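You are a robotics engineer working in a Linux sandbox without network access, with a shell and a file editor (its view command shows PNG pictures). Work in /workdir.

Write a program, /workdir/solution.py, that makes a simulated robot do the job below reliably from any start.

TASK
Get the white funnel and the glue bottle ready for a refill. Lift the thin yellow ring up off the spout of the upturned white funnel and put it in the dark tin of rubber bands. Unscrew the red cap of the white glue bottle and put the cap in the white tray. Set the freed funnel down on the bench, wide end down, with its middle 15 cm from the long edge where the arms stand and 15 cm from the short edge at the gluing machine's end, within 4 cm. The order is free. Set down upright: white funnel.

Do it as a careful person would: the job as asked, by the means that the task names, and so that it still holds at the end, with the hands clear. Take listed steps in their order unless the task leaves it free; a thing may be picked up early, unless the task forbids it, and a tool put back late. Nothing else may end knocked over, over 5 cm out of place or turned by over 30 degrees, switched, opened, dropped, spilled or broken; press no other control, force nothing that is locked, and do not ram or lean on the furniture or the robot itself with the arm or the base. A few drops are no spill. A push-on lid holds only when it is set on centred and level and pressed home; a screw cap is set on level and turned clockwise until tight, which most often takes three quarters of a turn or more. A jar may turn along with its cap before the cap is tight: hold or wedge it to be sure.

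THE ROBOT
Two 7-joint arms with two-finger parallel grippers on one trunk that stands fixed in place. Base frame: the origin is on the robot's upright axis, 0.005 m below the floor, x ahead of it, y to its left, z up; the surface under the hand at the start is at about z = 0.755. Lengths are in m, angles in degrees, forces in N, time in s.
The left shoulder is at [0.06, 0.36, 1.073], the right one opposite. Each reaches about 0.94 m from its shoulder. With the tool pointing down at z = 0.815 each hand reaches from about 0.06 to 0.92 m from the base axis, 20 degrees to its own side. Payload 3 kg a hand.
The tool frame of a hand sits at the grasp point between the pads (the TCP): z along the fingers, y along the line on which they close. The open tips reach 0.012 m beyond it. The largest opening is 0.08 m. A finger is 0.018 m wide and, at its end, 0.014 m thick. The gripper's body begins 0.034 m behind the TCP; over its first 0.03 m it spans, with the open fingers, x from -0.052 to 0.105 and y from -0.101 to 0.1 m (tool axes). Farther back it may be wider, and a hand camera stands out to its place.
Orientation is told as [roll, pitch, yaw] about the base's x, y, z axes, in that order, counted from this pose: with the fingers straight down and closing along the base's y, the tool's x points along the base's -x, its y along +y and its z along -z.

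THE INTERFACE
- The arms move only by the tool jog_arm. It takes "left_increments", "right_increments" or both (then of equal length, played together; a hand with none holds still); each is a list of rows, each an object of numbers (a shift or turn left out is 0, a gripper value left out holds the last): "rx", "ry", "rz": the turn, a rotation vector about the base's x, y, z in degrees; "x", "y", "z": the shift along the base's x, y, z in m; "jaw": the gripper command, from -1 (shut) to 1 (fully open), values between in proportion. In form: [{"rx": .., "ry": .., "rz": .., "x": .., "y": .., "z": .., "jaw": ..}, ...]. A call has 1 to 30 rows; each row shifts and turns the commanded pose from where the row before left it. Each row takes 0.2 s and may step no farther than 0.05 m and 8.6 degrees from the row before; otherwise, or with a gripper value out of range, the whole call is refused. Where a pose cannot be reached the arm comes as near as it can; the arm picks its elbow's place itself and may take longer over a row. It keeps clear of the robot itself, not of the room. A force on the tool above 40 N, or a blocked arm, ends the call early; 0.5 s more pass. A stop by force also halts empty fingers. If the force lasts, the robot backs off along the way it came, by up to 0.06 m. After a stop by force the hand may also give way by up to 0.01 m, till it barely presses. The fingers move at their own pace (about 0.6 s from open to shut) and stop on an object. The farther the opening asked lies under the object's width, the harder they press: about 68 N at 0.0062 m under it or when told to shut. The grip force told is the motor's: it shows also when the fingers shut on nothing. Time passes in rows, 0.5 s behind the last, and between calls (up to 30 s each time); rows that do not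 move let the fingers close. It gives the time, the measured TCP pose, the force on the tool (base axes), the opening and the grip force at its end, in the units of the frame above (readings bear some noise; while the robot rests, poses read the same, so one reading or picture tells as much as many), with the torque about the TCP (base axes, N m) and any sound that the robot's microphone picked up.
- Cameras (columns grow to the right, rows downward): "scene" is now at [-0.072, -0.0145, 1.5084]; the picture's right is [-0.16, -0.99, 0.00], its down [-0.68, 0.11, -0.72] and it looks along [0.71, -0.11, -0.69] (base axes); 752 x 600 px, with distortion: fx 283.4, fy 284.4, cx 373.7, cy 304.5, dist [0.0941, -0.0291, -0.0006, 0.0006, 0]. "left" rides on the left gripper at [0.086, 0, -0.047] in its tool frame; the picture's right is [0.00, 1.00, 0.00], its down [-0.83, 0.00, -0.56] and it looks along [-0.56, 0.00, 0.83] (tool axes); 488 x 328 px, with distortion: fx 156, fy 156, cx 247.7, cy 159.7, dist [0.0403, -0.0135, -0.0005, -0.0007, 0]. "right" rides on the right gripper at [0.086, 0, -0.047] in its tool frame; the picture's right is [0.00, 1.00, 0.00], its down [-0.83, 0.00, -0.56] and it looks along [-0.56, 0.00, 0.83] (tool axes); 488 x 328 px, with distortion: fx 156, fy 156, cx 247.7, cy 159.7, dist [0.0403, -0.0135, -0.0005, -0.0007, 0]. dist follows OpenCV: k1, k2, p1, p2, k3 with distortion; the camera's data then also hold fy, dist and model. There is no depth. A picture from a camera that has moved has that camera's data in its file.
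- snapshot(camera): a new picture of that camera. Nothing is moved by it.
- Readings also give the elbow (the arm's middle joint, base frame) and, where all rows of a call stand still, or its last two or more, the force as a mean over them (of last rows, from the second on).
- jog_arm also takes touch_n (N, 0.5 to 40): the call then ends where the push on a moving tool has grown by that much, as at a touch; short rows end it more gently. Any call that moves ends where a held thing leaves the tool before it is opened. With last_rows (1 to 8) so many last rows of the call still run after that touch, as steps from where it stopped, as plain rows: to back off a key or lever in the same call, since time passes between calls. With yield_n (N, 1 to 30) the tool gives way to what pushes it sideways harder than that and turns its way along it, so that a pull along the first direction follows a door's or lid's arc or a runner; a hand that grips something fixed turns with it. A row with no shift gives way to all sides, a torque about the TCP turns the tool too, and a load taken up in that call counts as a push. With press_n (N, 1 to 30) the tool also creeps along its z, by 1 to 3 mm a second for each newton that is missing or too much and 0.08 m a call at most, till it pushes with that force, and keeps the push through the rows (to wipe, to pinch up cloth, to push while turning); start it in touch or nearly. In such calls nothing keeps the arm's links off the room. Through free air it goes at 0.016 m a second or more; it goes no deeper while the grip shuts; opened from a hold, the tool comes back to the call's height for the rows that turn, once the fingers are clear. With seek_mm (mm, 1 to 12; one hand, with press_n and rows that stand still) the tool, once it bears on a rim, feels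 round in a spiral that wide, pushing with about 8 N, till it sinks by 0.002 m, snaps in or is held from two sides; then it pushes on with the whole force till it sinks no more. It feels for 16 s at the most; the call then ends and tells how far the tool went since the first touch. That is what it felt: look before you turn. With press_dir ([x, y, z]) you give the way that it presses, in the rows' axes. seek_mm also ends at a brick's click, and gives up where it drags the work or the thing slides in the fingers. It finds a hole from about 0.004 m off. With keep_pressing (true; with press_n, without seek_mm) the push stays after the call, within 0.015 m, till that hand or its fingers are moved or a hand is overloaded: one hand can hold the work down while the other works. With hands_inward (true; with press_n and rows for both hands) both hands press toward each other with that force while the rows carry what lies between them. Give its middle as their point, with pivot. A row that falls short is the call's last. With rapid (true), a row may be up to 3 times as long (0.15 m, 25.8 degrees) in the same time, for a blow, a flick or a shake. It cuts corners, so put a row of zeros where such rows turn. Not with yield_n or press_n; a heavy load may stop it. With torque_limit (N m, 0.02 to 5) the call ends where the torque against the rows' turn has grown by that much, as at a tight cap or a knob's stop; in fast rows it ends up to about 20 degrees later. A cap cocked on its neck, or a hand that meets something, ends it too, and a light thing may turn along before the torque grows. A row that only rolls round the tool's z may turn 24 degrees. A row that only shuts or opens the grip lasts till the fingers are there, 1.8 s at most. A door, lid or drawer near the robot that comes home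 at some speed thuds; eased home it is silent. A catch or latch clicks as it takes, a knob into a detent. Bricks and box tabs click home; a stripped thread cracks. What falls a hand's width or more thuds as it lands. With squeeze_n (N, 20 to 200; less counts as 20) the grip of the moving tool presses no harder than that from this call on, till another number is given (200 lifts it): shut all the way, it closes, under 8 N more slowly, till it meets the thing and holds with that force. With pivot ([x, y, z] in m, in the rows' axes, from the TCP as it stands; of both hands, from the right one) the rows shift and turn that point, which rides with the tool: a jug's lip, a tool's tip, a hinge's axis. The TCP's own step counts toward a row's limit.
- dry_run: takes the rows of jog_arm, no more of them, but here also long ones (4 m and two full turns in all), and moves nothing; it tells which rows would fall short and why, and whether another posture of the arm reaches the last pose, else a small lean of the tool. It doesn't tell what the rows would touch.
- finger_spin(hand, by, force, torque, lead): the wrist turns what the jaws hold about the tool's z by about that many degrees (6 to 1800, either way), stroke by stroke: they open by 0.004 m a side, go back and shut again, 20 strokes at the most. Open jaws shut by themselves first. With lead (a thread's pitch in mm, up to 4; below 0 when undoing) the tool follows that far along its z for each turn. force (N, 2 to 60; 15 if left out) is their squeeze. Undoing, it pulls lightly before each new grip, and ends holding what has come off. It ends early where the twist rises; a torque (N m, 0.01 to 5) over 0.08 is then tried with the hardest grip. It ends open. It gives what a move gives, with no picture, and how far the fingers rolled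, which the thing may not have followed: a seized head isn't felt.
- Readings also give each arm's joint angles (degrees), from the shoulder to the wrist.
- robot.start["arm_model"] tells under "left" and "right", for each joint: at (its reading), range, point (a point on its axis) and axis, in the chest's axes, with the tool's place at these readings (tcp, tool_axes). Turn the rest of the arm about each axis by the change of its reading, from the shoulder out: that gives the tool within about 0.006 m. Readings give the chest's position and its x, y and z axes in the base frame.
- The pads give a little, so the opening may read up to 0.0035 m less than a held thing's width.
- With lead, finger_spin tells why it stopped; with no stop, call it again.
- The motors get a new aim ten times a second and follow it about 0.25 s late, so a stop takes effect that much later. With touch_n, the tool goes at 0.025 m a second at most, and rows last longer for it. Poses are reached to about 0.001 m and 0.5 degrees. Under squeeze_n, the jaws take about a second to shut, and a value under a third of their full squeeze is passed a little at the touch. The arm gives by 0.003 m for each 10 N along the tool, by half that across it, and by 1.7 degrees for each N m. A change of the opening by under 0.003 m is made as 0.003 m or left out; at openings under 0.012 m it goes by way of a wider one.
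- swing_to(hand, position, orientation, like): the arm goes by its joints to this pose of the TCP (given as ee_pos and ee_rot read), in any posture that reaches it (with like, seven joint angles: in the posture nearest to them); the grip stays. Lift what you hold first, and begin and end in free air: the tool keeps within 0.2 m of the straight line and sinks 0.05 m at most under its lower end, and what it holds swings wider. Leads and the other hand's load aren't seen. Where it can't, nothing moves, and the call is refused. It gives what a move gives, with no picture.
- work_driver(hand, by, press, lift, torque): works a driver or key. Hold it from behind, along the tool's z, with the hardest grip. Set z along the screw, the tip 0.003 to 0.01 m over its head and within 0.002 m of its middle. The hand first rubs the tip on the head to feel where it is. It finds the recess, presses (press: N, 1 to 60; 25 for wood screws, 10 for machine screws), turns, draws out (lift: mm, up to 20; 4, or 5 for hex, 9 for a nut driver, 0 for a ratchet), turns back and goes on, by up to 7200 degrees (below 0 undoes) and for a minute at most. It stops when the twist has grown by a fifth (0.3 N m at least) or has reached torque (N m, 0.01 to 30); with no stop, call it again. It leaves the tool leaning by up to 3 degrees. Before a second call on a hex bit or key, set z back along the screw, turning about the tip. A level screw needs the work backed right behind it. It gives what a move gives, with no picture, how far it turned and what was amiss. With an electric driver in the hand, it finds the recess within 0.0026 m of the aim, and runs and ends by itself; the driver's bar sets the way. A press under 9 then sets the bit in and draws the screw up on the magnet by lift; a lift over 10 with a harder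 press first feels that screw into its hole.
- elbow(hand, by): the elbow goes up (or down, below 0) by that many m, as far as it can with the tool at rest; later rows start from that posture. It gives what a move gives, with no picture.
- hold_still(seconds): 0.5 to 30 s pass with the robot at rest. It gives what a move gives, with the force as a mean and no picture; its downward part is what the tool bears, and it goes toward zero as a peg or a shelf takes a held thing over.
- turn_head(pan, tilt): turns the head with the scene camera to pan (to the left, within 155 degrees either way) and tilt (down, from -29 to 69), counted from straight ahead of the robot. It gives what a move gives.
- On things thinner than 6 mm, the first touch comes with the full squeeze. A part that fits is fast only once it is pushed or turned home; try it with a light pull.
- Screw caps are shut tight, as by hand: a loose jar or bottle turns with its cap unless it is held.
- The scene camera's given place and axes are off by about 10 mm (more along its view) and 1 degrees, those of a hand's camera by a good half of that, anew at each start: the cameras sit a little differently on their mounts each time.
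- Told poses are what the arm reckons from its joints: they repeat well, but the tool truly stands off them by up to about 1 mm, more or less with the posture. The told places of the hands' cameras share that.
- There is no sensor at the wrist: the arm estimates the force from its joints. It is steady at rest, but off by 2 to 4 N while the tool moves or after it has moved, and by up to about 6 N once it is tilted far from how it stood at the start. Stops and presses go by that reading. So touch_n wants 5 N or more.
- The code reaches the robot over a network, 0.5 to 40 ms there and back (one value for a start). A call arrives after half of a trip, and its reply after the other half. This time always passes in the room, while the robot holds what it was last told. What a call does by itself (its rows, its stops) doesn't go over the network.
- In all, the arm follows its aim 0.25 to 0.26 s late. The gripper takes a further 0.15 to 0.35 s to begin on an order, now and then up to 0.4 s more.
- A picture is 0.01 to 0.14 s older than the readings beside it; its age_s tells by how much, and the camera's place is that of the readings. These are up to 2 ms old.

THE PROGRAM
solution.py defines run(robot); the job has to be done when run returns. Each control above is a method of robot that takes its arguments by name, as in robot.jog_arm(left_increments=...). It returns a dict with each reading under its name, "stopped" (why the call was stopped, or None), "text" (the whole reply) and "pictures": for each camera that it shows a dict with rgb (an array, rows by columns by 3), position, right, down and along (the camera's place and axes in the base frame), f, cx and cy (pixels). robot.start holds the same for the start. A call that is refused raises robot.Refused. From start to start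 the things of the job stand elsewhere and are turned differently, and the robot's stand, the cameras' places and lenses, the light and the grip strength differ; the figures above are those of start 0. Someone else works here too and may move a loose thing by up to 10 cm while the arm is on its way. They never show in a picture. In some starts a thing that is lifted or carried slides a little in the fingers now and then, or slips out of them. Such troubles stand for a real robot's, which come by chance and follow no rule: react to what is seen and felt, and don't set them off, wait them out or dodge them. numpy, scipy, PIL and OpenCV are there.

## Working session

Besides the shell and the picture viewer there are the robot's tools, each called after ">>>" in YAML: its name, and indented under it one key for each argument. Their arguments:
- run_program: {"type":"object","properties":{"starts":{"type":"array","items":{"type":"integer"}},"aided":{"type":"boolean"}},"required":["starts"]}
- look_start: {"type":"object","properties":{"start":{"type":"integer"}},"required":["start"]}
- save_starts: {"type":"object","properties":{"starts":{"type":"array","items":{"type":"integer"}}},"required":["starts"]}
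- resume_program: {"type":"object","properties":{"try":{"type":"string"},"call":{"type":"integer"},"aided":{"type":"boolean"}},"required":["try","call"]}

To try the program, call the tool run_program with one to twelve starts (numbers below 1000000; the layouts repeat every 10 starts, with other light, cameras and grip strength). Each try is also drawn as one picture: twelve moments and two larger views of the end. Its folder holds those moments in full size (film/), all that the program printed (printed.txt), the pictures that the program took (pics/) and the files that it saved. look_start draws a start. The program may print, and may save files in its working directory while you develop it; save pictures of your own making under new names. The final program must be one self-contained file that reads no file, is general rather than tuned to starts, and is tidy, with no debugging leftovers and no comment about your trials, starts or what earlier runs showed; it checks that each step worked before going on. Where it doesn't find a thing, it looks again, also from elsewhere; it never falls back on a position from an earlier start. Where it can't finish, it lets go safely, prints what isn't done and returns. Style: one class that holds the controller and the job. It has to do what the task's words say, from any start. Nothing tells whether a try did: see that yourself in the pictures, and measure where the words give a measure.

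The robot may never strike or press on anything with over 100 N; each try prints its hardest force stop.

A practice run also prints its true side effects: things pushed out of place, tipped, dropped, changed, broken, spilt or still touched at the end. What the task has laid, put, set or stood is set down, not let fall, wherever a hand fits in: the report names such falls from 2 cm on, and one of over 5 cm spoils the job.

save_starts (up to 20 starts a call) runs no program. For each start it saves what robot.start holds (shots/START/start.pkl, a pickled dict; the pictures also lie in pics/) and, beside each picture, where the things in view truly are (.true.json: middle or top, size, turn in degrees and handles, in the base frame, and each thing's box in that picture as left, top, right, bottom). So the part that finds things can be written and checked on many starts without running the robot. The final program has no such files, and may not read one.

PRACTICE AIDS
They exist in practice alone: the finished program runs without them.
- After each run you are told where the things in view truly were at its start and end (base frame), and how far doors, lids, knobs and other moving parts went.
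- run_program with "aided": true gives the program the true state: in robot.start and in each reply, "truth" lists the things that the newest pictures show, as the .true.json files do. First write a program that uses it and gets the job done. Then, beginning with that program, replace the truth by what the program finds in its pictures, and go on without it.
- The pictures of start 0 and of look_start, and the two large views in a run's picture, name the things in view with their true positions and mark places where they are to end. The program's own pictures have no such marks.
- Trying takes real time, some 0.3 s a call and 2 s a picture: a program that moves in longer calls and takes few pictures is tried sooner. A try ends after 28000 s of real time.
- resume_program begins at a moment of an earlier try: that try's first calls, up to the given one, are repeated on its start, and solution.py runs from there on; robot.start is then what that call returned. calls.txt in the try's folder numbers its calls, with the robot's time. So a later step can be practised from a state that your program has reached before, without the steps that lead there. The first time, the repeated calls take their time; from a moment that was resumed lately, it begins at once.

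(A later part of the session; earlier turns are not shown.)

```bash
cd /workdir; python3 -c "
import json,pickle
for s in range(20):
    d=pickle.load(open(f'shots/{s}/start.pkl','rb'))
    print('==',s,d['left_ee_pos'],d['right_ee_pos'],d['head pan, tilt'], d['chest position'])
    t=json.load(open(f'shots/{s}/pics/000_scene.true.json'))
    for o in (t if isinstance(t,list) else t.get('things',t)):
        print('  ',{k:v for k,v in o.items() if k!='box'})
"
```

```text
== 0 [0.5633, 0.4143, 1.1489] [0.529, -0.1004, 1.1111] [-9.0, 43.7] [0.0, -0.0, 1.0731]
   {'name': 'yellow pull ring', 'centre': [0.468, 0.224, 0.828], 'size': [0.031, 0.067, 0.007], 'yaw': -90.0, 'tilt': 0, 'foot_top_z': [0.825, 0.832]}
   {'name': 'rubber band tin', 'centre': [0.85, 0.166, 0.774], 'size': [0.267, 0.13, 0.038], 'yaw': 110.0, 'tilt': 0, 'foot_top_z': [0.755, 0.793]}
   {'name': 'glue bottle', 'centre': [0.543, -0.083, 0.839], 'size': [0.066, 0.066, 0.168], 'yaw': 44.0, 'tilt': 0, 'foot_top_z': [0.755, 0.923]}
   {'name': 'white work tray', 'centre': [0.767, -0.033, 0.77], 'size': [0.17, 0.1, 0.03], 'yaw': 95.0, 'tilt': 0, 'foot_top_z': [0.755, 0.785]}
   {'name': 'white funnel', 'centre': [0.468, 0.214, 0.817], 'size': [0.135, 0.115, 0.125], 'yaw': -90.0, 'tilt': 0, 'foot_top_z': [0.755, 0.88]}
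   {'name': 'bench back strip', 'top': [0.602, -0.355, 0.755], 'size': [1.32, 0.23], 'yaw': 95.0}
   {'name': 'red bottle cap', 'centre': [0.543, -0.083, 0.918], 'size': [0.036, 0.036, 0.016], 'yaw': 44.0, 'tilt': 0, 'foot_top_z': [0.91, 0.926]}
   {'name': 'batch card', 'centre': [0.772, -0.219, 0.764], 'size': [0.1, 0.07, 0.001], 'yaw': 104.0, 'tilt': 0, 'foot_top_z': [0.763, 0.764]}
   {'name': 'glued block of batch cards', 'centre': [0.768, -0.224, 0.76], 'size': [0.1, 0.07, 0.007], 'yaw': 97.0, 'tilt': 0, 'foot_top_z': [0.756, 0.763]}
== 1 [0.5472, 0.1231, 1.0533] [0.4756, -0.2651, 1.1453] [5.2, 45.5] [0.0001, -0.0001, 1.073]
   {'name': 'yellow pull ring', 'centre': [0.561, -0.052, 0.82], 'size': [0.031, 0.067, 0.007], 'yaw': -173.0, 'tilt': 0, 'foot_top_z': [0.816, 0.823]}
   {'name': 'rubber band tin', 'centre': [0.822, -0.007, 0.766], 'size': [0.267, 0.13, 0.038], 'yaw': 98.0, 'tilt': 0, 'foot_top_z': [0.747, 0.785]}
   {'name': 'glue bottle', 'centre': [0.406, -0.22, 0.831], 'size': [0.066, 0.066, 0.168], 'yaw': -68.0, 'tilt': 0, 'foot_top_z': [0.747, 0.915]}
   {'name': 'white work tray', 'centre': [0.699, -0.184, 0.762], 'size': [0.17, 0.1, 0.03], 'yaw': 83.0, 'tilt': 0, 'foot_top_z': [0.747, 0.777]}
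   {'name': 'white funnel', 'centre': [0.551, -0.054, 0.809], 'size': [0.135, 0.115, 0.125], 'yaw': -173.0, 'tilt': 0, 'foot_top_z': [0.747, 0.872]}
   {'name': 'bench back strip', 'top': [0.47, -0.464, 0.747], 'size': [1.32, 0.23], 'yaw': 83.0}
   {'name': 'red bottle cap', 'centre': [0.406, -0.22, 0.91], 'size': [0.036, 0.036, 0.016], 'yaw': -68.0, 'tilt': 0, 'foot_top_z': [0.902, 0.918]}
   {'name': 'tangle of rubber bands', 'centre': [0.78, 0.073, 0.766], 'size': [0.08, 0.057, 0.031], 'yaw': 98.0, 'tilt': 0, 'foot_top_z': [0.751, 0.782]}
   {'name': 'tangle of rubber bands', 'centre': [0.792, -0.012, 0.766], 'size': [0.077, 0.057, 0.031], 'yaw': 98.0, 'tilt': 0, 'foot_top_z': [0.751, 0.782]}
   {'name': 'tangle of rubber bands', 'centre': [0.84, 0.082, 0.766], 'size': [0.08, 0.057, 0.031], 'yaw': 98.0, 'tilt': 0, 'foot_top_z': [0.751, 0.782]}
   {'name': 'tangle of rubber bands', 'centre': [0.852, -0.002, 0.766], 'size': [0.08, 0.057, 0.031], 'yaw': 98.0, 'tilt': 0, 'foot_top_z': [0.751, 0.782]}
   {'name': 'tangle of rubber bands', 'centre': [0.804, -0.095, 0.766], 'size': [0.08, 0.057, 0.031], 'yaw': 98.0, 'tilt': 0, 'foot_top_z': [0.751, 0.782]}
   {'name': 'batch card', 'centre': [0.664, -0.366, 0.755], 'size': [0.1, 0.07, 0.001], 'yaw': 92.0, 'tilt': 0, 'foot_top_z': [0.755, 0.756]}
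   {'name': 'glued block of batch cards', 'centre': [0.66, -0.37, 0.752], 'size': [0.1, 0.07, 0.007], 'yaw': 85.0, 'tilt': 0, 'foot_top_z': [0.748, 0.755]}
== 2 [0.4894, 0.2771, 1.0805] [0.4958, -0.1484, 1.115] [6.5, 55.4] [-0.0, -0.0001, 1.0731]
   {'name': 'yellow pull ring', 'centre': [0.418, 0.15, 0.825], 'size': [0.031, 0.067, 0.007], 'yaw': 126.0, 'tilt': 0, 'foot_top_z': [0.822, 0.829]}
   {'name': 'rubber band tin', 'centre': [0.773, 0.201, 0.771], 'size': [0.267, 0.13, 0.038], 'yaw': 110.0, 'tilt': 0, 'foot_top_z': [0.752, 0.79]}
   {'name': 'glue bottle', 'centre': [0.605, -0.317, 0.836], 'size': [0.066, 0.066, 0.168], 'yaw': 118.0, 'tilt': 0, 'foot_top_z': [0.752, 0.92]}
   {'name': 'white work tray', 'centre': [0.532, -0.125, 0.767], 'size': [0.17, 0.1, 0.03], 'yaw': 162.0, 'tilt': 0, 'foot_top_z': [0.752, 0.782]}
   {'name': 'white funnel', 'centre': [0.412, 0.158, 0.814], 'size': [0.135, 0.115, 0.125], 'yaw': 126.0, 'tilt': 0, 'foot_top_z': [0.752, 0.877]}
   {'name': 'bench back strip', 'top': [0.522, -0.318, 0.752], 'size': [1.32, 0.23], 'yaw': 95.0}
   {'name': 'red bottle cap', 'centre': [0.605, -0.317, 0.915], 'size': [0.036, 0.036, 0.016], 'yaw': 118.0, 'tilt': 0, 'foot_top_z': [0.907, 0.923]}
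   {'name': 'tangle of rubber bands', 'centre': [0.716, 0.271, 0.771], 'size': [0.08, 0.057, 0.031], 'yaw': 110.0, 'tilt': 0, 'foot_top_z': [0.756, 0.787]}
   {'name': 'batch card', 'centre': [0.693, -0.182, 0.761], 'size': [0.1, 0.07, 0.001], 'yaw': 104.0, 'tilt': 0, 'foot_top_z': [0.76, 0.761]}
   {'name': 'glued block of batch cards', 'centre': [0.689, -0.188, 0.757], 'size': [0.1, 0.07, 0.007], 'yaw': 97.0, 'tilt': 0, 'foot_top_z': [0.753, 0.76]}
   {'name': 'tangle of rubber bands', 'centre': [0.745, 0.19, 0.771], 'size': [0.077, 0.057, 0.031], 'yaw': 110.0, 'tilt': 0, 'foot_top_z': [0.756, 0.787]}
   {'name': 'tangle of rubber bands', 'centre': [0.773, 0.292, 0.771], 'size': [0.08, 0.057, 0.031], 'yaw': 110.0, 'tilt': 0, 'foot_top_z': [0.756, 0.787]}
   {'name': 'rubber stamp', 'centre': [0.697, -0.313, 0.792], 'size': [0.062, 0.032, 0.078], 'yaw': 95.0, 'tilt': 0, 'foot_top_z': [0.753, 0.831], 'handles': [[0.697, -0.313, 0.814]]}
   {'name': 'tangle of rubber bands', 'centre': [0.801, 0.212, 0.771], 'size': [0.08, 0.057, 0.031], 'yaw': 110.0, 'tilt': 0, 'foot_top_z': [0.756, 0.787]}
== 3 [0.5614, 0.2799, 1.0702] [0.6302, -0.216, 1.0832] [-8.1, 55.5] [0.0, -0.0002, 1.0729]
   {'name': 'yellow pull ring', 'centre': [0.523, 0.05, 0.826], 'size': [0.031, 0.067, 0.007], 'yaw': 28.0, 'tilt': 0, 'foot_top_z': [0.823, 0.83]}
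   {'name': 'rubber band tin', 'centre': [0.792, 0.158, 0.772], 'size': [0.267, 0.13, 0.038], 'yaw': 110.0, 'tilt': 0, 'foot_top_z': [0.753, 0.791]}
   {'name': 'glue bottle', 'centre': [0.476, -0.104, 0.837], 'size': [0.066, 0.066, 0.168], 'yaw': 87.0, 'tilt': 0, 'foot_top_z': [0.753, 0.921]}
   {'name': 'white work tray', 'centre': [0.708, -0.04, 0.768], 'size': [0.17, 0.1, 0.03], 'yaw': 95.0, 'tilt': 0, 'foot_top_z': [0.753, 0.783]}
   {'name': 'white funnel', 'centre': [0.531, 0.055, 0.815], 'size': [0.135, 0.115, 0.125], 'yaw': 28.0, 'tilt': 0, 'foot_top_z': [0.753, 0.878]}
   {'name': 'bench back strip', 'top': [0.541, -0.361, 0.753], 'size': [1.32, 0.23], 'yaw': 95.0}
   {'name': 'red bottle cap', 'centre': [0.476, -0.104, 0.916], 'size': [0.036, 0.036, 0.016], 'yaw': 87.0, 'tilt': 0, 'foot_top_z': [0.908, 0.924]}
   {'name': 'batch card', 'centre': [0.711, -0.225, 0.762], 'size': [0.1, 0.07, 0.001], 'yaw': 104.0, 'tilt': 0, 'foot_top_z': [0.761, 0.762]}
   {'name': 'glued block of batch cards', 'centre': [0.708, -0.231, 0.758], 'size': [0.1, 0.07, 0.007], 'yaw': 97.0, 'tilt': 0, 'foot_top_z': [0.754, 0.761]}
   {'name': 'rubber stamp', 'centre': [0.716, -0.355, 0.793], 'size': [0.062, 0.032, 0.078], 'yaw': 95.0, 'tilt': 0, 'foot_top_z': [0.754, 0.832], 'handles': [[0.716, -0.355, 0.815]]}
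   {'name': 'tangle of rubber bands', 'centre': [0.735, 0.228, 0.772], 'size': [0.08, 0.057, 0.031], 'yaw': 110.0, 'tilt': 0, 'foot_top_z': [0.757, 0.788]}
   {'name': 'glue pot lid', 'centre': [0.864, -0.05, 0.836], 'size': [0.082, 0.08, 0.009], 'yaw': 95.0, 'tilt': 0, 'foot_top_z': [0.832, 0.841]}
   {'name': 'tangle of rubber bands', 'centre': [0.792, 0.249, 0.772], 'size': [0.08, 0.057, 0.031], 'yaw': 110.0, 'tilt': 0, 'foot_top_z': [0.757, 0.788]}
   {'name': 'tally sheet', 'centre': [0.845, -0.201, 0.767], 'corners': [[0.756, -0.266, 0.766], [0.936, -0.263, 0.766], [0.934, -0.135, 0.767], [0.754, -0.138, 0.767]], 'top_z': 0.768, 'own_corners': [[0.936, -0.263, 0.766], [0.934, -0.135, 0.767], [0.754, -0.138, 0.767], [0.756, -0.266, 0.766]], 'lies_open': 1.0}
   {'name': 'tangle of rubber bands', 'centre': [0.764, 0.147, 0.772], 'size': [0.077, 0.057, 0.031], 'yaw': 110.0, 'tilt': 0, 'foot_top_z': [0.757, 0.788]}
   {'name': 'tally book', 'centre': [0.861, -0.201, 0.761], 'size': [0.142, 0.205, 0.012], 'yaw': 91.0, 'tilt': 0, 'foot_top_z': [0.754, 0.767]}
== 4 [0.6499, 0.2288, 1.0461] [0.4948, -0.2419, 1.0714] [12.2, 54.7] [-0.0001, 0.0001, 1.073]
   {'name': 'yellow pull ring', 'centre': [0.47, 0.109, 0.817], 'size': [0.031, 0.067, 0.007], 'yaw': -84.0, 'tilt': 0, 'foot_top_z': [0.814, 0.821]}
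   {'name': 'rubber band tin', 'centre': [0.83, 0.109, 0.763], 'size': [0.267, 0.13, 0.038], 'yaw': 102.0, 'tilt': 0, 'foot_top_z': [0.744, 0.782]}
   {'name': 'glue bottle', 'centre': [0.564, -0.208, 0.828], 'size': [0.066, 0.066, 0.168], 'yaw': 173.0, 'tilt': 0, 'foot_top_z': [0.744, 0.912]}
   {'name': 'white work tray', 'centre': [0.72, -0.076, 0.759], 'size': [0.17, 0.1, 0.03], 'yaw': 87.0, 'tilt': 0, 'foot_top_z': [0.744, 0.774]}
   {'name': 'white funnel', 'centre': [0.471, 0.099, 0.807], 'size': [0.135, 0.115, 0.125], 'yaw': -84.0, 'tilt': 0, 'foot_top_z': [0.744, 0.869]}
   {'name': 'bench back strip', 'top': [0.51, -0.372, 0.744], 'size': [1.32, 0.23], 'yaw': 87.0}
   {'name': 'red bottle cap', 'centre': [0.564, -0.208, 0.908], 'size': [0.036, 0.036, 0.016], 'yaw': 173.0, 'tilt': 0, 'foot_top_z': [0.9, 0.916]}
   {'name': 'tangle of rubber bands', 'centre': [0.783, 0.186, 0.764], 'size': [0.08, 0.057, 0.031], 'yaw': 102.0, 'tilt': 0, 'foot_top_z': [0.748, 0.779]}
   {'name': 'tangle of rubber bands', 'centre': [0.841, 0.198, 0.764], 'size': [0.08, 0.057, 0.031], 'yaw': 102.0, 'tilt': 0, 'foot_top_z': [0.748, 0.779]}
   {'name': 'tangle of rubber bands', 'centre': [0.801, 0.101, 0.764], 'size': [0.077, 0.057, 0.031], 'yaw': 102.0, 'tilt': 0, 'foot_top_z': [0.748, 0.779]}
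   {'name': 'tangle of rubber bands', 'centre': [0.859, 0.115, 0.764], 'size': [0.08, 0.057, 0.031], 'yaw': 102.0, 'tilt': 0, 'foot_top_z': [0.748, 0.779]}
   {'name': 'batch card', 'centre': [0.698, -0.261, 0.753], 'size': [0.1, 0.07, 0.001], 'yaw': 96.0, 'tilt': 0, 'foot_top_z': [0.753, 0.753]}
   {'name': 'glued block of batch cards', 'centre': [0.694, -0.265, 0.749], 'size': [0.1, 0.07, 0.007], 'yaw': 89.0, 'tilt': 0, 'foot_top_z': [0.746, 0.753]}
   {'name': 'rubber stamp', 'centre': [0.685, -0.39, 0.785], 'size': [0.062, 0.032, 0.078], 'yaw': 87.0, 'tilt': 0, 'foot_top_z': [0.746, 0.824], 'handles': [[0.685, -0.39, 0.806]]}
   {'name': 'tangle of rubber bands', 'centre': [0.818, 0.019, 0.764], 'size': [0.08, 0.057, 0.031], 'yaw': 102.0, 'tilt': 0, 'foot_top_z': [0.748, 0.779]}
   {'name': 'tangle of rubber bands', 'centre': [0.877, 0.032, 0.764], 'size': [0.08, 0.057, 0.031], 'yaw': 102.0, 'tilt': 0, 'foot_top_z': [0.748, 0.779]}
== 5 [0.4881, 0.2099, 1.0971] [0.5314, -0.2747, 1.0871] [5.2, 52.8] [-0.0002, 0.0, 1.0729]
   {'name': 'yellow pull ring', 'centre': [0.607, 0.034, 0.822], 'size': [0.031, 0.067, 0.007], 'yaw': 148.0, 'tilt': 0, 'foot_top_z': [0.819, 0.826]}
   {'name': 'rubber band tin', 'centre': [0.626, 0.33, 0.768], 'size': [0.267, 0.13, 0.038], 'yaw': 153.0, 'tilt': 0, 'foot_top_z': [0.749, 0.787]}
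   {'name': 'glue bottle', 'centre': [0.72, -0.284, 0.833], 'size': [0.066, 0.066, 0.168], 'yaw': -123.0, 'tilt': 0, 'foot_top_z': [0.749, 0.917]}
   {'name': 'white work tray', 'centre': [0.7, 0.127, 0.764], 'size': [0.17, 0.1, 0.03], 'yaw': 138.0, 'tilt': 0, 'foot_top_z': [0.749, 0.779]}
   {'name': 'white funnel', 'centre': [0.598, 0.04, 0.811], 'size': [0.135, 0.115, 0.125], 'yaw': 148.0, 'tilt': 0, 'foot_top_z': [0.749, 0.874]}
   {'name': 'bench back strip', 'top': [0.795, -0.222, 0.749], 'size': [1.32, 0.23], 'yaw': 138.0}
   {'name': 'red bottle cap', 'centre': [0.72, -0.284, 0.912], 'size': [0.036, 0.036, 0.016], 'yaw': -123.0, 'tilt': 0, 'foot_top_z': [0.904, 0.92]}
   {'name': 'tangle of rubber bands', 'centre': [0.537, 0.342, 0.768], 'size': [0.08, 0.057, 0.031], 'yaw': 153.0, 'tilt': 0, 'foot_top_z': [0.753, 0.784]}
   {'name': 'tangle of rubber bands', 'centre': [0.614, 0.302, 0.768], 'size': [0.077, 0.057, 0.031], 'yaw': 153.0, 'tilt': 0, 'foot_top_z': [0.753, 0.784]}
   {'name': 'tangle of rubber bands', 'centre': [0.564, 0.395, 0.768], 'size': [0.08, 0.057, 0.031], 'yaw': 153.0, 'tilt': 0, 'foot_top_z': [0.753, 0.784]}
   {'name': 'tangle of rubber bands', 'centre': [0.688, 0.264, 0.768], 'size': [0.08, 0.057, 0.031], 'yaw': 153.0, 'tilt': 0, 'foot_top_z': [0.753, 0.784]}
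   {'name': 'tangle of rubber bands', 'centre': [0.64, 0.356, 0.768], 'size': [0.08, 0.057, 0.031], 'yaw': 153.0, 'tilt': 0, 'foot_top_z': [0.753, 0.784]}
   {'name': 'tangle of rubber bands', 'centre': [0.715, 0.317, 0.768], 'size': [0.08, 0.057, 0.031], 'yaw': 153.0, 'tilt': 0, 'foot_top_z': [0.753, 0.784]}
   {'name': 'glue pot lid', 'centre': [0.821, 0.226, 0.833], 'size': [0.082, 0.08, 0.009], 'yaw': 138.0, 'tilt': 0, 'foot_top_z': [0.828, 0.837]}
   {'name': 'leather strip', 'centre': [0.7, 0.4, 0.75], 'size': [0.099, 0.011, 0.003], 'yaw': 158.0, 'tilt': 0, 'foot_top_z': [0.749, 0.752]}
== 6 [0.6046, 0.3106, 1.1105] [0.609, -0.1898, 1.1458] [13.6, 54.6] [0.0001, -0.0001, 1.073]
   {'name': 'yellow pull ring', 'centre': [0.458, 0.202, 0.827], 'size': [0.031, 0.067, 0.007], 'yaw': 89.0, 'tilt': 0, 'foot_top_z': [0.823, 0.83]}
   {'name': 'rubber band tin', 'centre': [0.811, 0.097, 0.772], 'size': [0.267, 0.13, 0.038], 'yaw': 103.0, 'tilt': 0, 'foot_top_z': [0.753, 0.791]}
   {'name': 'glue bottle', 'centre': [0.533, -0.039, 0.837], 'size': [0.066, 0.066, 0.168], 'yaw': -7.0, 'tilt': 0, 'foot_top_z': [0.753, 0.921]}
   {'name': 'white work tray', 'centre': [0.703, -0.089, 0.768], 'size': [0.17, 0.1, 0.03], 'yaw': 88.0, 'tilt': 0, 'foot_top_z': [0.753, 0.783]}
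   {'name': 'white funnel', 'centre': [0.458, 0.212, 0.816], 'size': [0.135, 0.115, 0.125], 'yaw': 89.0, 'tilt': 0, 'foot_top_z': [0.753, 0.878]}
   {'name': 'bench back strip', 'top': [0.498, -0.388, 0.753], 'size': [1.32, 0.23], 'yaw': 88.0}
   {'name': 'red bottle cap', 'centre': [0.533, -0.039, 0.917], 'size': [0.036, 0.036, 0.016], 'yaw': -7.0, 'tilt': 0, 'foot_top_z': [0.909, 0.925]}
   {'name': 'batch card', 'centre': [0.684, -0.274, 0.762], 'size': [0.1, 0.07, 0.001], 'yaw': 97.0, 'tilt': 0, 'foot_top_z': [0.762, 0.762]}
   {'name': 'glue pot lid', 'centre': [0.857, -0.118, 0.837], 'size': [0.082, 0.08, 0.009], 'yaw': 88.0, 'tilt': 0, 'foot_top_z': [0.832, 0.841]}
   {'name': 'tangle of rubber bands', 'centre': [0.762, 0.174, 0.773], 'size': [0.08, 0.057, 0.031], 'yaw': 103.0, 'tilt': 0, 'foot_top_z': [0.757, 0.788]}
   {'name': 'glued block of batch cards', 'centre': [0.68, -0.279, 0.758], 'size': [0.1, 0.07, 0.007], 'yaw': 90.0, 'tilt': 0, 'foot_top_z': [0.755, 0.762]}
   {'name': 'tangle of rubber bands', 'centre': [0.821, 0.187, 0.773], 'size': [0.08, 0.057, 0.031], 'yaw': 103.0, 'tilt': 0, 'foot_top_z': [0.757, 0.788]}
   {'name': 'rubber stamp', 'centre': [0.673, -0.404, 0.794], 'size': [0.062, 0.032, 0.078], 'yaw': 88.0, 'tilt': 0, 'foot_top_z': [0.755, 0.833], 'handles': [[0.673, -0.404, 0.816]]}
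< truncated lines 105-216 >
... 'centre': [0.764, 0.147, 0.76], 'size': [0.077, 0.057, 0.031], 'yaw': 110.0, 'tilt': 0, 'foot_top_z': [0.745, 0.776]}
   {'name': 'batch card', 'centre': [0.711, -0.225, 0.75], 'size': [0.1, 0.07, 0.001], 'yaw': 104.0, 'tilt': 0, 'foot_top_z': [0.749, 0.75]}
   {'name': 'glued block of batch cards', 'centre': [0.708, -0.231, 0.746], 'size': [0.1, 0.07, 0.007], 'yaw': 97.0, 'tilt': 0, 'foot_top_z': [0.742, 0.749]}
   {'name': 'tangle of rubber bands', 'centre': [0.82, 0.169, 0.76], 'size': [0.08, 0.057, 0.031], 'yaw': 110.0, 'tilt': 0, 'foot_top_z': [0.745, 0.776]}
== 14 [0.4712, 0.2369, 1.0799] [0.491, -0.2414, 1.1346] [-3.7, 52.4] [0.0001, 0.0, 1.073]
   {'name': 'yellow pull ring', 'centre': [0.47, 0.109, 0.829], 'size': [0.031, 0.067, 0.007], 'yaw': -84.0, 'tilt': 0, 'foot_top_z': [0.826, 0.833]}
   {'name': 'rubber band tin', 'centre': [0.83, 0.109, 0.775], 'size': [0.267, 0.13, 0.038], 'yaw': 102.0, 'tilt': 0, 'foot_top_z': [0.756, 0.794]}
   {'name': 'glue bottle', 'centre': [0.564, -0.208, 0.84], 'size': [0.066, 0.066, 0.168], 'yaw': 173.0, 'tilt': 0, 'foot_top_z': [0.756, 0.924]}
   {'name': 'white work tray', 'centre': [0.72, -0.076, 0.771], 'size': [0.17, 0.1, 0.03], 'yaw': 87.0, 'tilt': 0, 'foot_top_z': [0.756, 0.786]}
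   {'name': 'white funnel', 'centre': [0.471, 0.099, 0.818], 'size': [0.135, 0.115, 0.125], 'yaw': -84.0, 'tilt': 0, 'foot_top_z': [0.756, 0.881]}
   {'name': 'bench back strip', 'top': [0.51, -0.372, 0.756], 'size': [1.32, 0.23], 'yaw': 87.0}
   {'name': 'red bottle cap', 'centre': [0.564, -0.208, 0.919], 'size': [0.036, 0.036, 0.016], 'yaw': 173.0, 'tilt': 0, 'foot_top_z': [0.911, 0.927]}
   {'name': 'batch card', 'centre': [0.698, -0.261, 0.765], 'size': [0.1, 0.07, 0.001], 'yaw': 96.0, 'tilt': 0, 'foot_top_z': [0.764, 0.765]}
   {'name': 'glued block of batch cards', 'centre': [0.694, -0.265, 0.761], 'size': [0.1, 0.07, 0.007], 'yaw': 89.0, 'tilt': 0, 'foot_top_z': [0.757, 0.764]}
   {'name': 'rubber stamp', 'centre': [0.685, -0.39, 0.796], 'size': [0.062, 0.032, 0.078], 'yaw': 87.0, 'tilt': 0, 'foot_top_z': [0.757, 0.835], 'handles': [[0.685, -0.39, 0.818]]}
   {'name': 'tangle of rubber bands', 'centre': [0.783, 0.186, 0.775], 'size': [0.08, 0.057, 0.031], 'yaw': 102.0, 'tilt': 0, 'foot_top_z': [0.76, 0.791]}
== 15 [0.6106, 0.1904, 1.0757] [0.4497, -0.3156, 1.1251] [-10.5, 45.6] [-0.0, 0.0, 1.0729]
   {'name': 'yellow pull ring', 'centre': [0.585, -0.047, 0.826], 'size': [0.031, 0.067, 0.007], 'yaw': 103.0, 'tilt': 0, 'foot_top_z': [0.823, 0.83]}
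   {'name': 'rubber band tin', 'centre': [0.808, 0.147, 0.772], 'size': [0.267, 0.13, 0.038], 'yaw': 108.0, 'tilt': 0, 'foot_top_z': [0.753, 0.791]}
   {'name': 'glue bottle', 'centre': [0.441, -0.353, 0.837], 'size': [0.066, 0.066, 0.168], 'yaw': -168.0, 'tilt': 0, 'foot_top_z': [0.753, 0.921]}
   {'name': 'white work tray', 'centre': [0.717, -0.048, 0.768], 'size': [0.17, 0.1, 0.03], 'yaw': 93.0, 'tilt': 0, 'foot_top_z': [0.753, 0.783]}
   {'name': 'white funnel', 'centre': [0.583, -0.038, 0.815], 'size': [0.135, 0.115, 0.125], 'yaw': 103.0, 'tilt': 0, 'foot_top_z': [0.753, 0.878]}
   {'name': 'bench back strip', 'top': [0.537, -0.362, 0.753], 'size': [1.32, 0.23], 'yaw': 93.0}
   {'name': 'red bottle cap', 'centre': [0.441, -0.353, 0.916], 'size': [0.036, 0.036, 0.016], 'yaw': -168.0, 'tilt': 0, 'foot_top_z': [0.908, 0.924]}
   {'name': 'tangle of rubber bands', 'centre': [0.753, 0.219, 0.772], 'size': [0.08, 0.057, 0.031], 'yaw': 108.0, 'tilt': 0, 'foot_top_z': [0.757, 0.788]}
   {'name': 'tangle of rubber bands', 'centre': [0.78, 0.137, 0.772], 'size': [0.077, 0.057, 0.031], 'yaw': 108.0, 'tilt': 0, 'foot_top_z': [0.757, 0.788]}
   {'name': 'tangle of rubber bands', 'centre': [0.811, 0.237, 0.772], 'size': [0.08, 0.057, 0.031], 'yaw': 108.0, 'tilt': 0, 'foot_top_z': [0.757, 0.788]}
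   {'name': 'tangle of rubber bands', 'centre': [0.836, 0.157, 0.772], 'size': [0.08, 0.057, 0.031], 'yaw': 108.0, 'tilt': 0, 'foot_top_z': [0.757, 0.788]}
   {'name': 'tangle of rubber bands', 'centre': [0.805, 0.057, 0.772], 'size': [0.08, 0.057, 0.031], 'yaw': 108.0, 'tilt': 0, 'foot_top_z': [0.757, 0.788]}
   {'name': 'tangle of rubber bands', 'centre': [0.862, 0.076, 0.772], 'size': [0.08, 0.057, 0.031], 'yaw': 108.0, 'tilt': 0, 'foot_top_z': [0.757, 0.788]}
   {'name': 'glue pot lid', 'centre': [0.872, -0.063, 0.836], 'size': [0.082, 0.08, 0.009], 'yaw': 93.0, 'tilt': 0, 'foot_top_z': [0.832, 0.841]}
   {'name': 'rubber stamp', 'centre': [0.712, -0.363, 0.793], 'size': [0.062, 0.032, 0.078], 'yaw': 93.0, 'tilt': 0, 'foot_top_z': [0.754, 0.832], 'handles': [[0.712, -0.363, 0.815]]}
   {'name': 'leather strip', 'centre': [0.919, 0.162, 0.754], 'size': [0.051, 0.009, 0.003], 'yaw': 119.0, 'tilt': 0, 'foot_top_z': [0.753, 0.756]}
== 16 [0.4845, 0.3331, 1.089] [0.5938, -0.1181, 1.1086] [-0.4, 39.9] [0.0001, -0.0001, 1.0731]
   {'name': 'yellow pull ring', 'centre': [0.458, 0.202, 0.817], 'size': [0.031, 0.067, 0.007], 'yaw': 89.0, 'tilt': 0, 'foot_top_z': [0.813, 0.82]}
   {'name': 'rubber band tin', 'centre': [0.811, 0.097, 0.762], 'size': [0.267, 0.13, 0.038], 'yaw': 103.0, 'tilt': 0, 'foot_top_z': [0.743, 0.781]}
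   {'name': 'glue bottle', 'centre': [0.533, -0.039, 0.827], 'size': [0.066, 0.066, 0.168], 'yaw': -7.0, 'tilt': 0, 'foot_top_z': [0.743, 0.911]}
   {'name': 'white work tray', 'centre': [0.703, -0.089, 0.758], 'size': [0.17, 0.1, 0.03], 'yaw': 88.0, 'tilt': 0, 'foot_top_z': [0.743, 0.773]}
   {'name': 'white funnel', 'centre': [0.458, 0.212, 0.806], 'size': [0.135, 0.115, 0.125], 'yaw': 89.0, 'tilt': 0, 'foot_top_z': [0.743, 0.868]}
   {'name': 'bench back strip', 'top': [0.498, -0.388, 0.743], 'size': [1.32, 0.23], 'yaw': 88.0}
   {'name': 'red bottle cap', 'centre': [0.533, -0.039, 0.907], 'size': [0.036, 0.036, 0.016], 'yaw': -7.0, 'tilt': 0, 'foot_top_z': [0.899, 0.915]}
   {'name': 'glue pot lid', 'centre': [0.857, -0.118, 0.827], 'size': [0.082, 0.08, 0.009], 'yaw': 88.0, 'tilt': 0, 'foot_top_z': [0.822, 0.831]}
   {'name': 'batch card', 'centre': [0.684, -0.274, 0.752], 'size': [0.1, 0.07, 0.001], 'yaw': 97.0, 'tilt': 0, 'foot_top_z': [0.752, 0.753]}
   {'name': 'glued block of batch cards', 'centre': [0.68, -0.279, 0.748], 'size': [0.1, 0.07, 0.007], 'yaw': 90.0, 'tilt': 0, 'foot_top_z': [0.745, 0.752]}
   {'name': 'tangle of rubber bands', 'centre': [0.8, 0.008, 0.763], 'size': [0.08, 0.057, 0.031], 'yaw': 103.0, 'tilt': 0, 'foot_top_z': [0.747, 0.778]}
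   {'name': 'yellow glue pot', 'centre': [0.857, -0.118, 0.786], 'size': [0.074, 0.072, 0.085], 'yaw': 88.0, 'tilt': 0, 'foot_top_z': [0.743, 0.828]}
   {'name': 'tally sheet', 'centre': [0.82, -0.266, 0.757], 'corners': [[0.723, -0.32, 0.757], [0.902, -0.339, 0.757], [0.916, -0.211, 0.758], [0.737, -0.193, 0.758]], 'top_z': 0.758, 'own_corners': [[0.902, -0.339, 0.757], [0.916, -0.211, 0.758], [0.737, -0.193, 0.758], [0.723, -0.32, 0.757]], 'lies_open': 1.0}
   {'name': 'tangle of rubber bands', 'centre': [0.782, 0.089, 0.763], 'size': [0.077, 0.057, 0.031], 'yaw': 103.0, 'tilt': 0, 'foot_top_z': [0.747, 0.778]}
   {'name': 'rubber stamp', 'centre': [0.673, -0.404, 0.784], 'size': [0.062, 0.032, 0.078], 'yaw': 88.0, 'tilt': 0, 'foot_top_z': [0.745, 0.823], 'handles': [[0.673, -0.404, 0.806]]}
== 17 [0.5147, 0.1574, 1.0393] [0.5744, -0.3711, 1.067] [1.3, 47.2] [0.0002, 0.0, 1.0731]
   {'name': 'yellow pull ring', 'centre': [0.397, -0.031, 0.814], 'size': [0.031, 0.067, 0.007], 'yaw': 4.0, 'tilt': 0, 'foot_top_z': [0.81, 0.817]}
   {'name': 'rubber band tin', 'centre': [0.753, 0.192, 0.759], 'size': [0.267, 0.13, 0.038], 'yaw': 111.0, 'tilt': 0, 'foot_top_z': [0.74, 0.778]}
   {'name': 'glue bottle', 'centre': [0.427, -0.307, 0.824], 'size': [0.066, 0.066, 0.168], 'yaw': 127.0, 'tilt': 0, 'foot_top_z': [0.74, 0.908]}
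   {'name': 'white work tray', 'centre': [0.673, -0.008, 0.755], 'size': [0.17, 0.1, 0.03], 'yaw': 96.0, 'tilt': 0, 'foot_top_z': [0.74, 0.77]}
   {'name': 'white funnel', 'centre': [0.407, -0.03, 0.803], 'size': [0.135, 0.115, 0.125], 'yaw': 4.0, 'tilt': 0, 'foot_top_z': [0.74, 0.865]}
   {'name': 'bench back strip', 'top': [0.512, -0.332, 0.74], 'size': [1.32, 0.23], 'yaw': 96.0}
   {'name': 'red bottle cap', 'centre': [0.427, -0.307, 0.904], 'size': [0.036, 0.036, 0.016], 'yaw': 127.0, 'tilt': 0, 'foot_top_z': [0.896, 0.912]}
   {'name': 'rubber stamp', 'centre': [0.687, -0.323, 0.781], 'size': [0.062, 0.032, 0.078], 'yaw': 96.0, 'tilt': 0, 'foot_top_z': [0.742, 0.82], 'handles': [[0.687, -0.323, 0.803]]}
   {'name': 'tangle of rubber bands', 'centre': [0.695, 0.261, 0.76], 'size': [0.08, 0.057, 0.031], 'yaw': 111.0, 'tilt': 0, 'foot_top_z': [0.744, 0.775]}
   {'name': 'tangle of rubber bands', 'centre': [0.726, 0.18, 0.76], 'size': [0.077, 0.057, 0.031], 'yaw': 111.0, 'tilt': 0, 'foot_top_z': [0.744, 0.775]}
   {'name': 'small shoe heel', 'centre': [0.701, -0.469, 0.75], 'size': [0.046, 0.039, 0.016], 'yaw': -58.0, 'tilt': 0, 'foot_top_z': [0.742, 0.758]}
   {'name': 'large shoe heel', 'centre': [0.76, -0.394, 0.753], 'size': [0.06, 0.051, 0.022], 'yaw': 7.0, 'tilt': 0, 'foot_top_z': [0.742, 0.764]}
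   {'name': 'large shoe heel', 'centre': [0.693, -0.525, 0.748], 'size': [0.06, 0.051, 0.022], 'yaw': 99.0, 'tilt': 171, 'foot_top_z': [0.732, 0.764]}
   {'name': 'tangle of rubber bands', 'centre': [0.756, 0.102, 0.76], 'size': [0.08, 0.057, 0.031], 'yaw': 111.0, 'tilt': 0, 'foot_top_z': [0.744, 0.775]}
   {'name': 'glued block of batch cards', 'centre': [0.677, -0.199, 0.745], 'size': [0.1, 0.07, 0.007], 'yaw': 98.0, 'tilt': 0, 'foot_top_z': [0.742, 0.749]}
   {'name': 'batch card', 'centre': [0.68, -0.193, 0.749], 'size': [0.1, 0.07, 0.001], 'yaw': 105.0, 'tilt': 0, 'foot_top_z': [0.749, 0.75]}
== 18 [0.5439, 0.1114, 1.0982] [0.5676, -0.3944, 1.1175] [-14.9, 49.0] [-0.0001, -0.0, 1.073]
   {'name': 'yellow pull ring', 'centre': [0.498, -0.126, 0.828], 'size': [0.031, 0.067, 0.007], 'yaw': -155.0, 'tilt': 0, 'foot_top_z': [0.825, 0.832]}
   {'name': 'rubber band tin', 'centre': [0.812, 0.015, 0.774], 'size': [0.267, 0.13, 0.038], 'yaw': 99.0, 'tilt': 0, 'foot_top_z': [0.755, 0.793]}
   {'name': 'glue bottle', 'centre': [0.457, -0.315, 0.839], 'size': [0.066, 0.066, 0.168], 'yaw': 125.0, 'tilt': 0, 'foot_top_z': [0.755, 0.923]}
   {'name': 'white work tray', 'centre': [0.691, -0.163, 0.77], 'size': [0.17, 0.1, 0.03], 'yaw': 84.0, 'tilt': 0, 'foot_top_z': [0.755, 0.785]}
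   {'name': 'white funnel', 'centre': [0.489, -0.13, 0.817], 'size': [0.135, 0.115, 0.125], 'yaw': -155.0, 'tilt': 0, 'foot_top_z': [0.755, 0.88]}
   {'name': 'bench back strip', 'top': [0.464, -0.445, 0.755], 'size': [1.32, 0.23], 'yaw': 84.0}
   {'name': 'red bottle cap', 'centre': [0.457, -0.315, 0.918], 'size': [0.036, 0.036, 0.016], 'yaw': 125.0, 'tilt': 0, 'foot_top_z': [0.91, 0.926]}
   {'name': 'rubber stamp', 'centre': [0.637, -0.474, 0.795], 'size': [0.062, 0.032, 0.078], 'yaw': 84.0, 'tilt': 0, 'foot_top_z': [0.756, 0.834], 'handles': [[0.637, -0.474, 0.817]]}
   {'name': 'batch card', 'centre': [0.658, -0.345, 0.764], 'size': [0.1, 0.07, 0.001], 'yaw': 93.0, 'tilt': 0, 'foot_top_z': [0.763, 0.764]}
   {'name': 'glued block of batch cards', 'centre': [0.653, -0.35, 0.76], 'size': [0.1, 0.07, 0.007], 'yaw': 86.0, 'tilt': 0, 'foot_top_z': [0.756, 0.763]}
   {'name': 'tangle of rubber bands', 'centre': [0.77, 0.095, 0.774], 'size': [0.08, 0.057, 0.031], 'yaw': 99.0, 'tilt': 0, 'foot_top_z': [0.759, 0.79]}
   {'name': 'large shoe heel', 'centre': [0.693, -0.558, 0.767], 'size': [0.06, 0.051, 0.022], 'yaw': -6.0, 'tilt': 0, 'foot_top_z': [0.756, 0.778]}
   {'name': 'tangle of rubber bands', 'centre': [0.782, 0.01, 0.774], 'size': [0.077, 0.057, 0.031], 'yaw': 99.0, 'tilt': 0, 'foot_top_z': [0.759, 0.79]}
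   {'name': 'tally sheet', 'centre': [0.794, -0.347, 0.769], 'corners': [[0.694, -0.394, 0.768], [0.871, -0.426, 0.768], [0.893, -0.3, 0.769], [0.716, -0.268, 0.769]], 'top_z': 0.77, 'own_corners': [[0.871, -0.426, 0.768], [0.893, -0.3, 0.769], [0.716, -0.268, 0.769], [0.694, -0.394, 0.768]], 'lies_open': 1.0}
   {'name': 'small shoe heel', 'centre': [0.619, -0.619, 0.764], 'size': [0.046, 0.039, 0.016], 'yaw': -71.0, 'tilt': 0, 'foot_top_z': [0.756, 0.772]}
   {'name': 'tally book', 'centre': [0.809, -0.35, 0.763], 'size': [0.142, 0.205, 0.012], 'yaw': 80.0, 'tilt': 0, 'foot_top_z': [0.756, 0.769]}
== 19 [0.5724, 0.1867, 1.0604] [0.5234, -0.2566, 1.1318] [2.6, 52.1] [-0.0002, -0.0001, 1.0731]
   {'name': 'yellow pull ring', 'centre': [0.471, 0.021, 0.823], 'size': [0.031, 0.067, 0.007], 'yaw': -17.0, 'tilt': 0, 'foot_top_z': [0.82, 0.827]}
   {'name': 'rubber band tin', 'centre': [0.835, 0.152, 0.769], 'size': [0.267, 0.13, 0.038], 'yaw': 111.0, 'tilt': 0, 'foot_top_z': [0.75, 0.788]}
   {'name': 'glue bottle', 'centre': [0.622, -0.362, 0.834], 'size': [0.066, 0.066, 0.168], 'yaw': 177.0, 'tilt': 0, 'foot_top_z': [0.75, 0.918]}
   {'name': 'white work tray', 'centre': [0.754, -0.048, 0.765], 'size': [0.17, 0.1, 0.03], 'yaw': 96.0, 'tilt': 0, 'foot_top_z': [0.75, 0.78]}
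   {'name': 'white funnel', 'centre': [0.481, 0.018, 0.812], 'size': [0.135, 0.115, 0.125], 'yaw': -17.0, 'tilt': 0, 'foot_top_z': [0.75, 0.875]}
   {'name': 'bench back strip', 'top': [0.592, -0.372, 0.75], 'size': [1.32, 0.23], 'yaw': 96.0}
   {'name': 'red bottle cap', 'centre': [0.622, -0.362, 0.913], 'size': [0.036, 0.036, 0.016], 'yaw': 177.0, 'tilt': 0, 'foot_top_z': [0.905, 0.921]}
   {'name': 'tangle of rubber bands', 'centre': [0.776, 0.221, 0.769], 'size': [0.08, 0.057, 0.031], 'yaw': 111.0, 'tilt': 0, 'foot_top_z': [0.754, 0.785]}
   {'name': 'tangle of rubber bands', 'centre': [0.807, 0.14, 0.769], 'size': [0.077, 0.057, 0.031], 'yaw': 111.0, 'tilt': 0, 'foot_top_z': [0.754, 0.785]}
   {'name': 'tangle of rubber bands', 'centre': [0.832, 0.242, 0.769], 'size': [0.08, 0.057, 0.031], 'yaw': 111.0, 'tilt': 0, 'foot_top_z': [0.754, 0.785]}
   {'name': 'tangle of rubber bands', 'centre': [0.863, 0.163, 0.769], 'size': [0.08, 0.057, 0.031], 'yaw': 111.0, 'tilt': 0, 'foot_top_z': [0.754, 0.785]}
   {'name': 'tangle of rubber bands', 'centre': [0.837, 0.062, 0.769], 'size': [0.08, 0.057, 0.031], 'yaw': 111.0, 'tilt': 0, 'foot_top_z': [0.754, 0.785]}
   {'name': 'rubber stamp', 'centre': [0.768, -0.363, 0.79], 'size': [0.062, 0.032, 0.078], 'yaw': 96.0, 'tilt': 0, 'foot_top_z': [0.751, 0.829], 'handles': [[0.768, -0.363, 0.812]]}
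   {'name': 'batch card', 'centre': [0.761, -0.233, 0.759], 'size': [0.1, 0.07, 0.001], 'yaw': 105.0, 'tilt': 0, 'foot_top_z': [0.758, 0.759]}
   {'name': 'tangle of rubber bands', 'centre': [0.893, 0.083, 0.769], 'size': [0.08, 0.057, 0.031], 'yaw': 111.0, 'tilt': 0, 'foot_top_z': [0.754, 0.785]}
   {'name': 'glued block of batch cards', 'centre': [0.757, -0.239, 0.755], 'size': [0.1, 0.07, 0.007], 'yaw': 98.0, 'tilt': 0, 'foot_top_z': [0.751, 0.758]}
```

```bash
cd /workdir; mkdir -p dev; cat > dev/summ.py <<'E'
import json,pickle,sys,glob,os
ss=sorted(int(os.path.basename(p)) for p in glob.glob('shots/*'))
if len(sys.argv)>1: ss=[s for s in ss if s>=int(sys.argv[1])]
for s in ss:
    T={}
    for c in ('scene','left','right'):
        for o in json.load(open(f'shots/{s}/pics/000_{c}.true.json'))['things']: T[o['name']]=o
    def f(n):
        o=T.get(n)
        if not o: return '-'
        c=o.get('centre',o.get('top'))
        return '(%.3f %6.3f|%4d)'%(c[0],c[1],o['yaw'])
    print('%3d'%s,'z',T['bench back strip']['top'][2],'B',f('bench back strip'),'F',f('white funnel'),'G',f('glue bottle'),'Tr',f('white work tray'),'Ti',f('rubber band tin'))
E
python3 dev/summ.py
python3 -c "
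from PIL import Image
W=Image.new('RGB',(752*2,600*2))
for i,s in enumerate([0,2,5,8]):
    W.paste(Image.open(f'shots/{s}/pics/000_scene.png'),((i%2)*752,(i//2)*600))
W.save('dev/m.png')
"
```

```text
  0 z 0.755 B (0.602 -0.355|  95) F (0.468  0.214| -90) G (0.543 -0.083|  44) Tr (0.767 -0.033|  95) Ti (0.850  0.166| 110)
  1 z 0.747 B (0.470 -0.464|  83) F (0.551 -0.054|-173) G (0.406 -0.220| -68) Tr (0.699 -0.184|  83) Ti (0.822 -0.007|  98)
  2 z 0.752 B (0.522 -0.318|  95) F (0.412  0.158| 126) G (0.605 -0.317| 118) Tr (0.532 -0.125| 162) Ti (0.773  0.201| 110)
  3 z 0.753 B (0.541 -0.361|  95) F (0.531  0.055|  28) G (0.476 -0.104|  87) Tr (0.708 -0.040|  95) Ti (0.792  0.158| 110)
  4 z 0.744 B (0.510 -0.372|  87) F (0.471  0.099| -84) G (0.564 -0.208| 173) Tr (0.720 -0.076|  87) Ti (0.830  0.109| 102)
  5 z 0.749 B (0.795 -0.222| 138) F (0.598  0.040| 148) G (0.720 -0.284|-123) Tr (0.700  0.127| 138) Ti (0.626  0.330| 153)
  6 z 0.753 B (0.498 -0.388|  88) F (0.458  0.212|  89) G (0.533 -0.039|  -7) Tr (0.703 -0.089|  88) Ti (0.811  0.097| 103)
  7 z 0.759 B (0.512 -0.332|  96) F (0.407 -0.030|   4) G (0.427 -0.307| 127) Tr (0.673 -0.008|  96) Ti (0.753  0.192| 111)
  8 z 0.748 B (0.464 -0.445|  84) F (0.489 -0.130|-155) G (0.457 -0.315| 125) Tr (0.691 -0.163|  84) Ti (0.812  0.016|  99)
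  9 z 0.742 B (0.592 -0.372|  96) F (0.481  0.018| -17) G (0.622 -0.362| 177) Tr (0.754 -0.048|  96) Ti (0.835  0.152| 111)
 10 z 0.753 B (0.602 -0.355|  95) F (0.468  0.214| -90) G (0.543 -0.083|  44) Tr (0.767 -0.033|  95) Ti (0.850  0.166| 110)
 11 z 0.75 B (0.470 -0.464|  83) F (0.551 -0.054|-173) G (0.406 -0.220| -68) Tr (0.699 -0.184|  83) Ti (0.822 -0.007|  98)
 12 z 0.753 B (0.522 -0.318|  95) F (0.412  0.158| 126) G (0.605 -0.317| 118) Tr (0.532 -0.126| 162) Ti (0.773  0.201| 110)
 13 z 0.741 B (0.541 -0.361|  95) F (0.531  0.055|  28) G (0.476 -0.104|  87) Tr (0.708 -0.040|  95) Ti (0.792  0.158| 110)
 14 z 0.756 B (0.510 -0.372|  87) F (0.471  0.099| -84) G (0.564 -0.208| 173) Tr (0.720 -0.076|  87) Ti (0.830  0.109| 102)
 15 z 0.753 B (0.537 -0.362|  93) F (0.583 -0.038| 103) G (0.441 -0.353|-168) Tr (0.717 -0.048|  93) Ti (0.808  0.147| 108)
 16 z 0.743 B (0.498 -0.388|  88) F (0.458  0.212|  89) G (0.533 -0.039|  -7) Tr (0.703 -0.089|  88) Ti (0.811  0.097| 103)
 17 z 0.74 B (0.512 -0.332|  96) F (0.407 -0.030|   4) G (0.427 -0.307| 127) Tr (0.673 -0.008|  96) Ti (0.753  0.192| 111)
 18 z 0.755 B (0.464 -0.445|  84) F (0.489 -0.130|-155) G (0.457 -0.315| 125) Tr (0.691 -0.163|  84) Ti (0.812  0.015|  99)
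 19 z 0.75 B (0.592 -0.372|  96) F (0.481  0.018| -17) G (0.622 -0.362| 177) Tr (0.754 -0.048|  96) Ti (0.835  0.152| 111)
```

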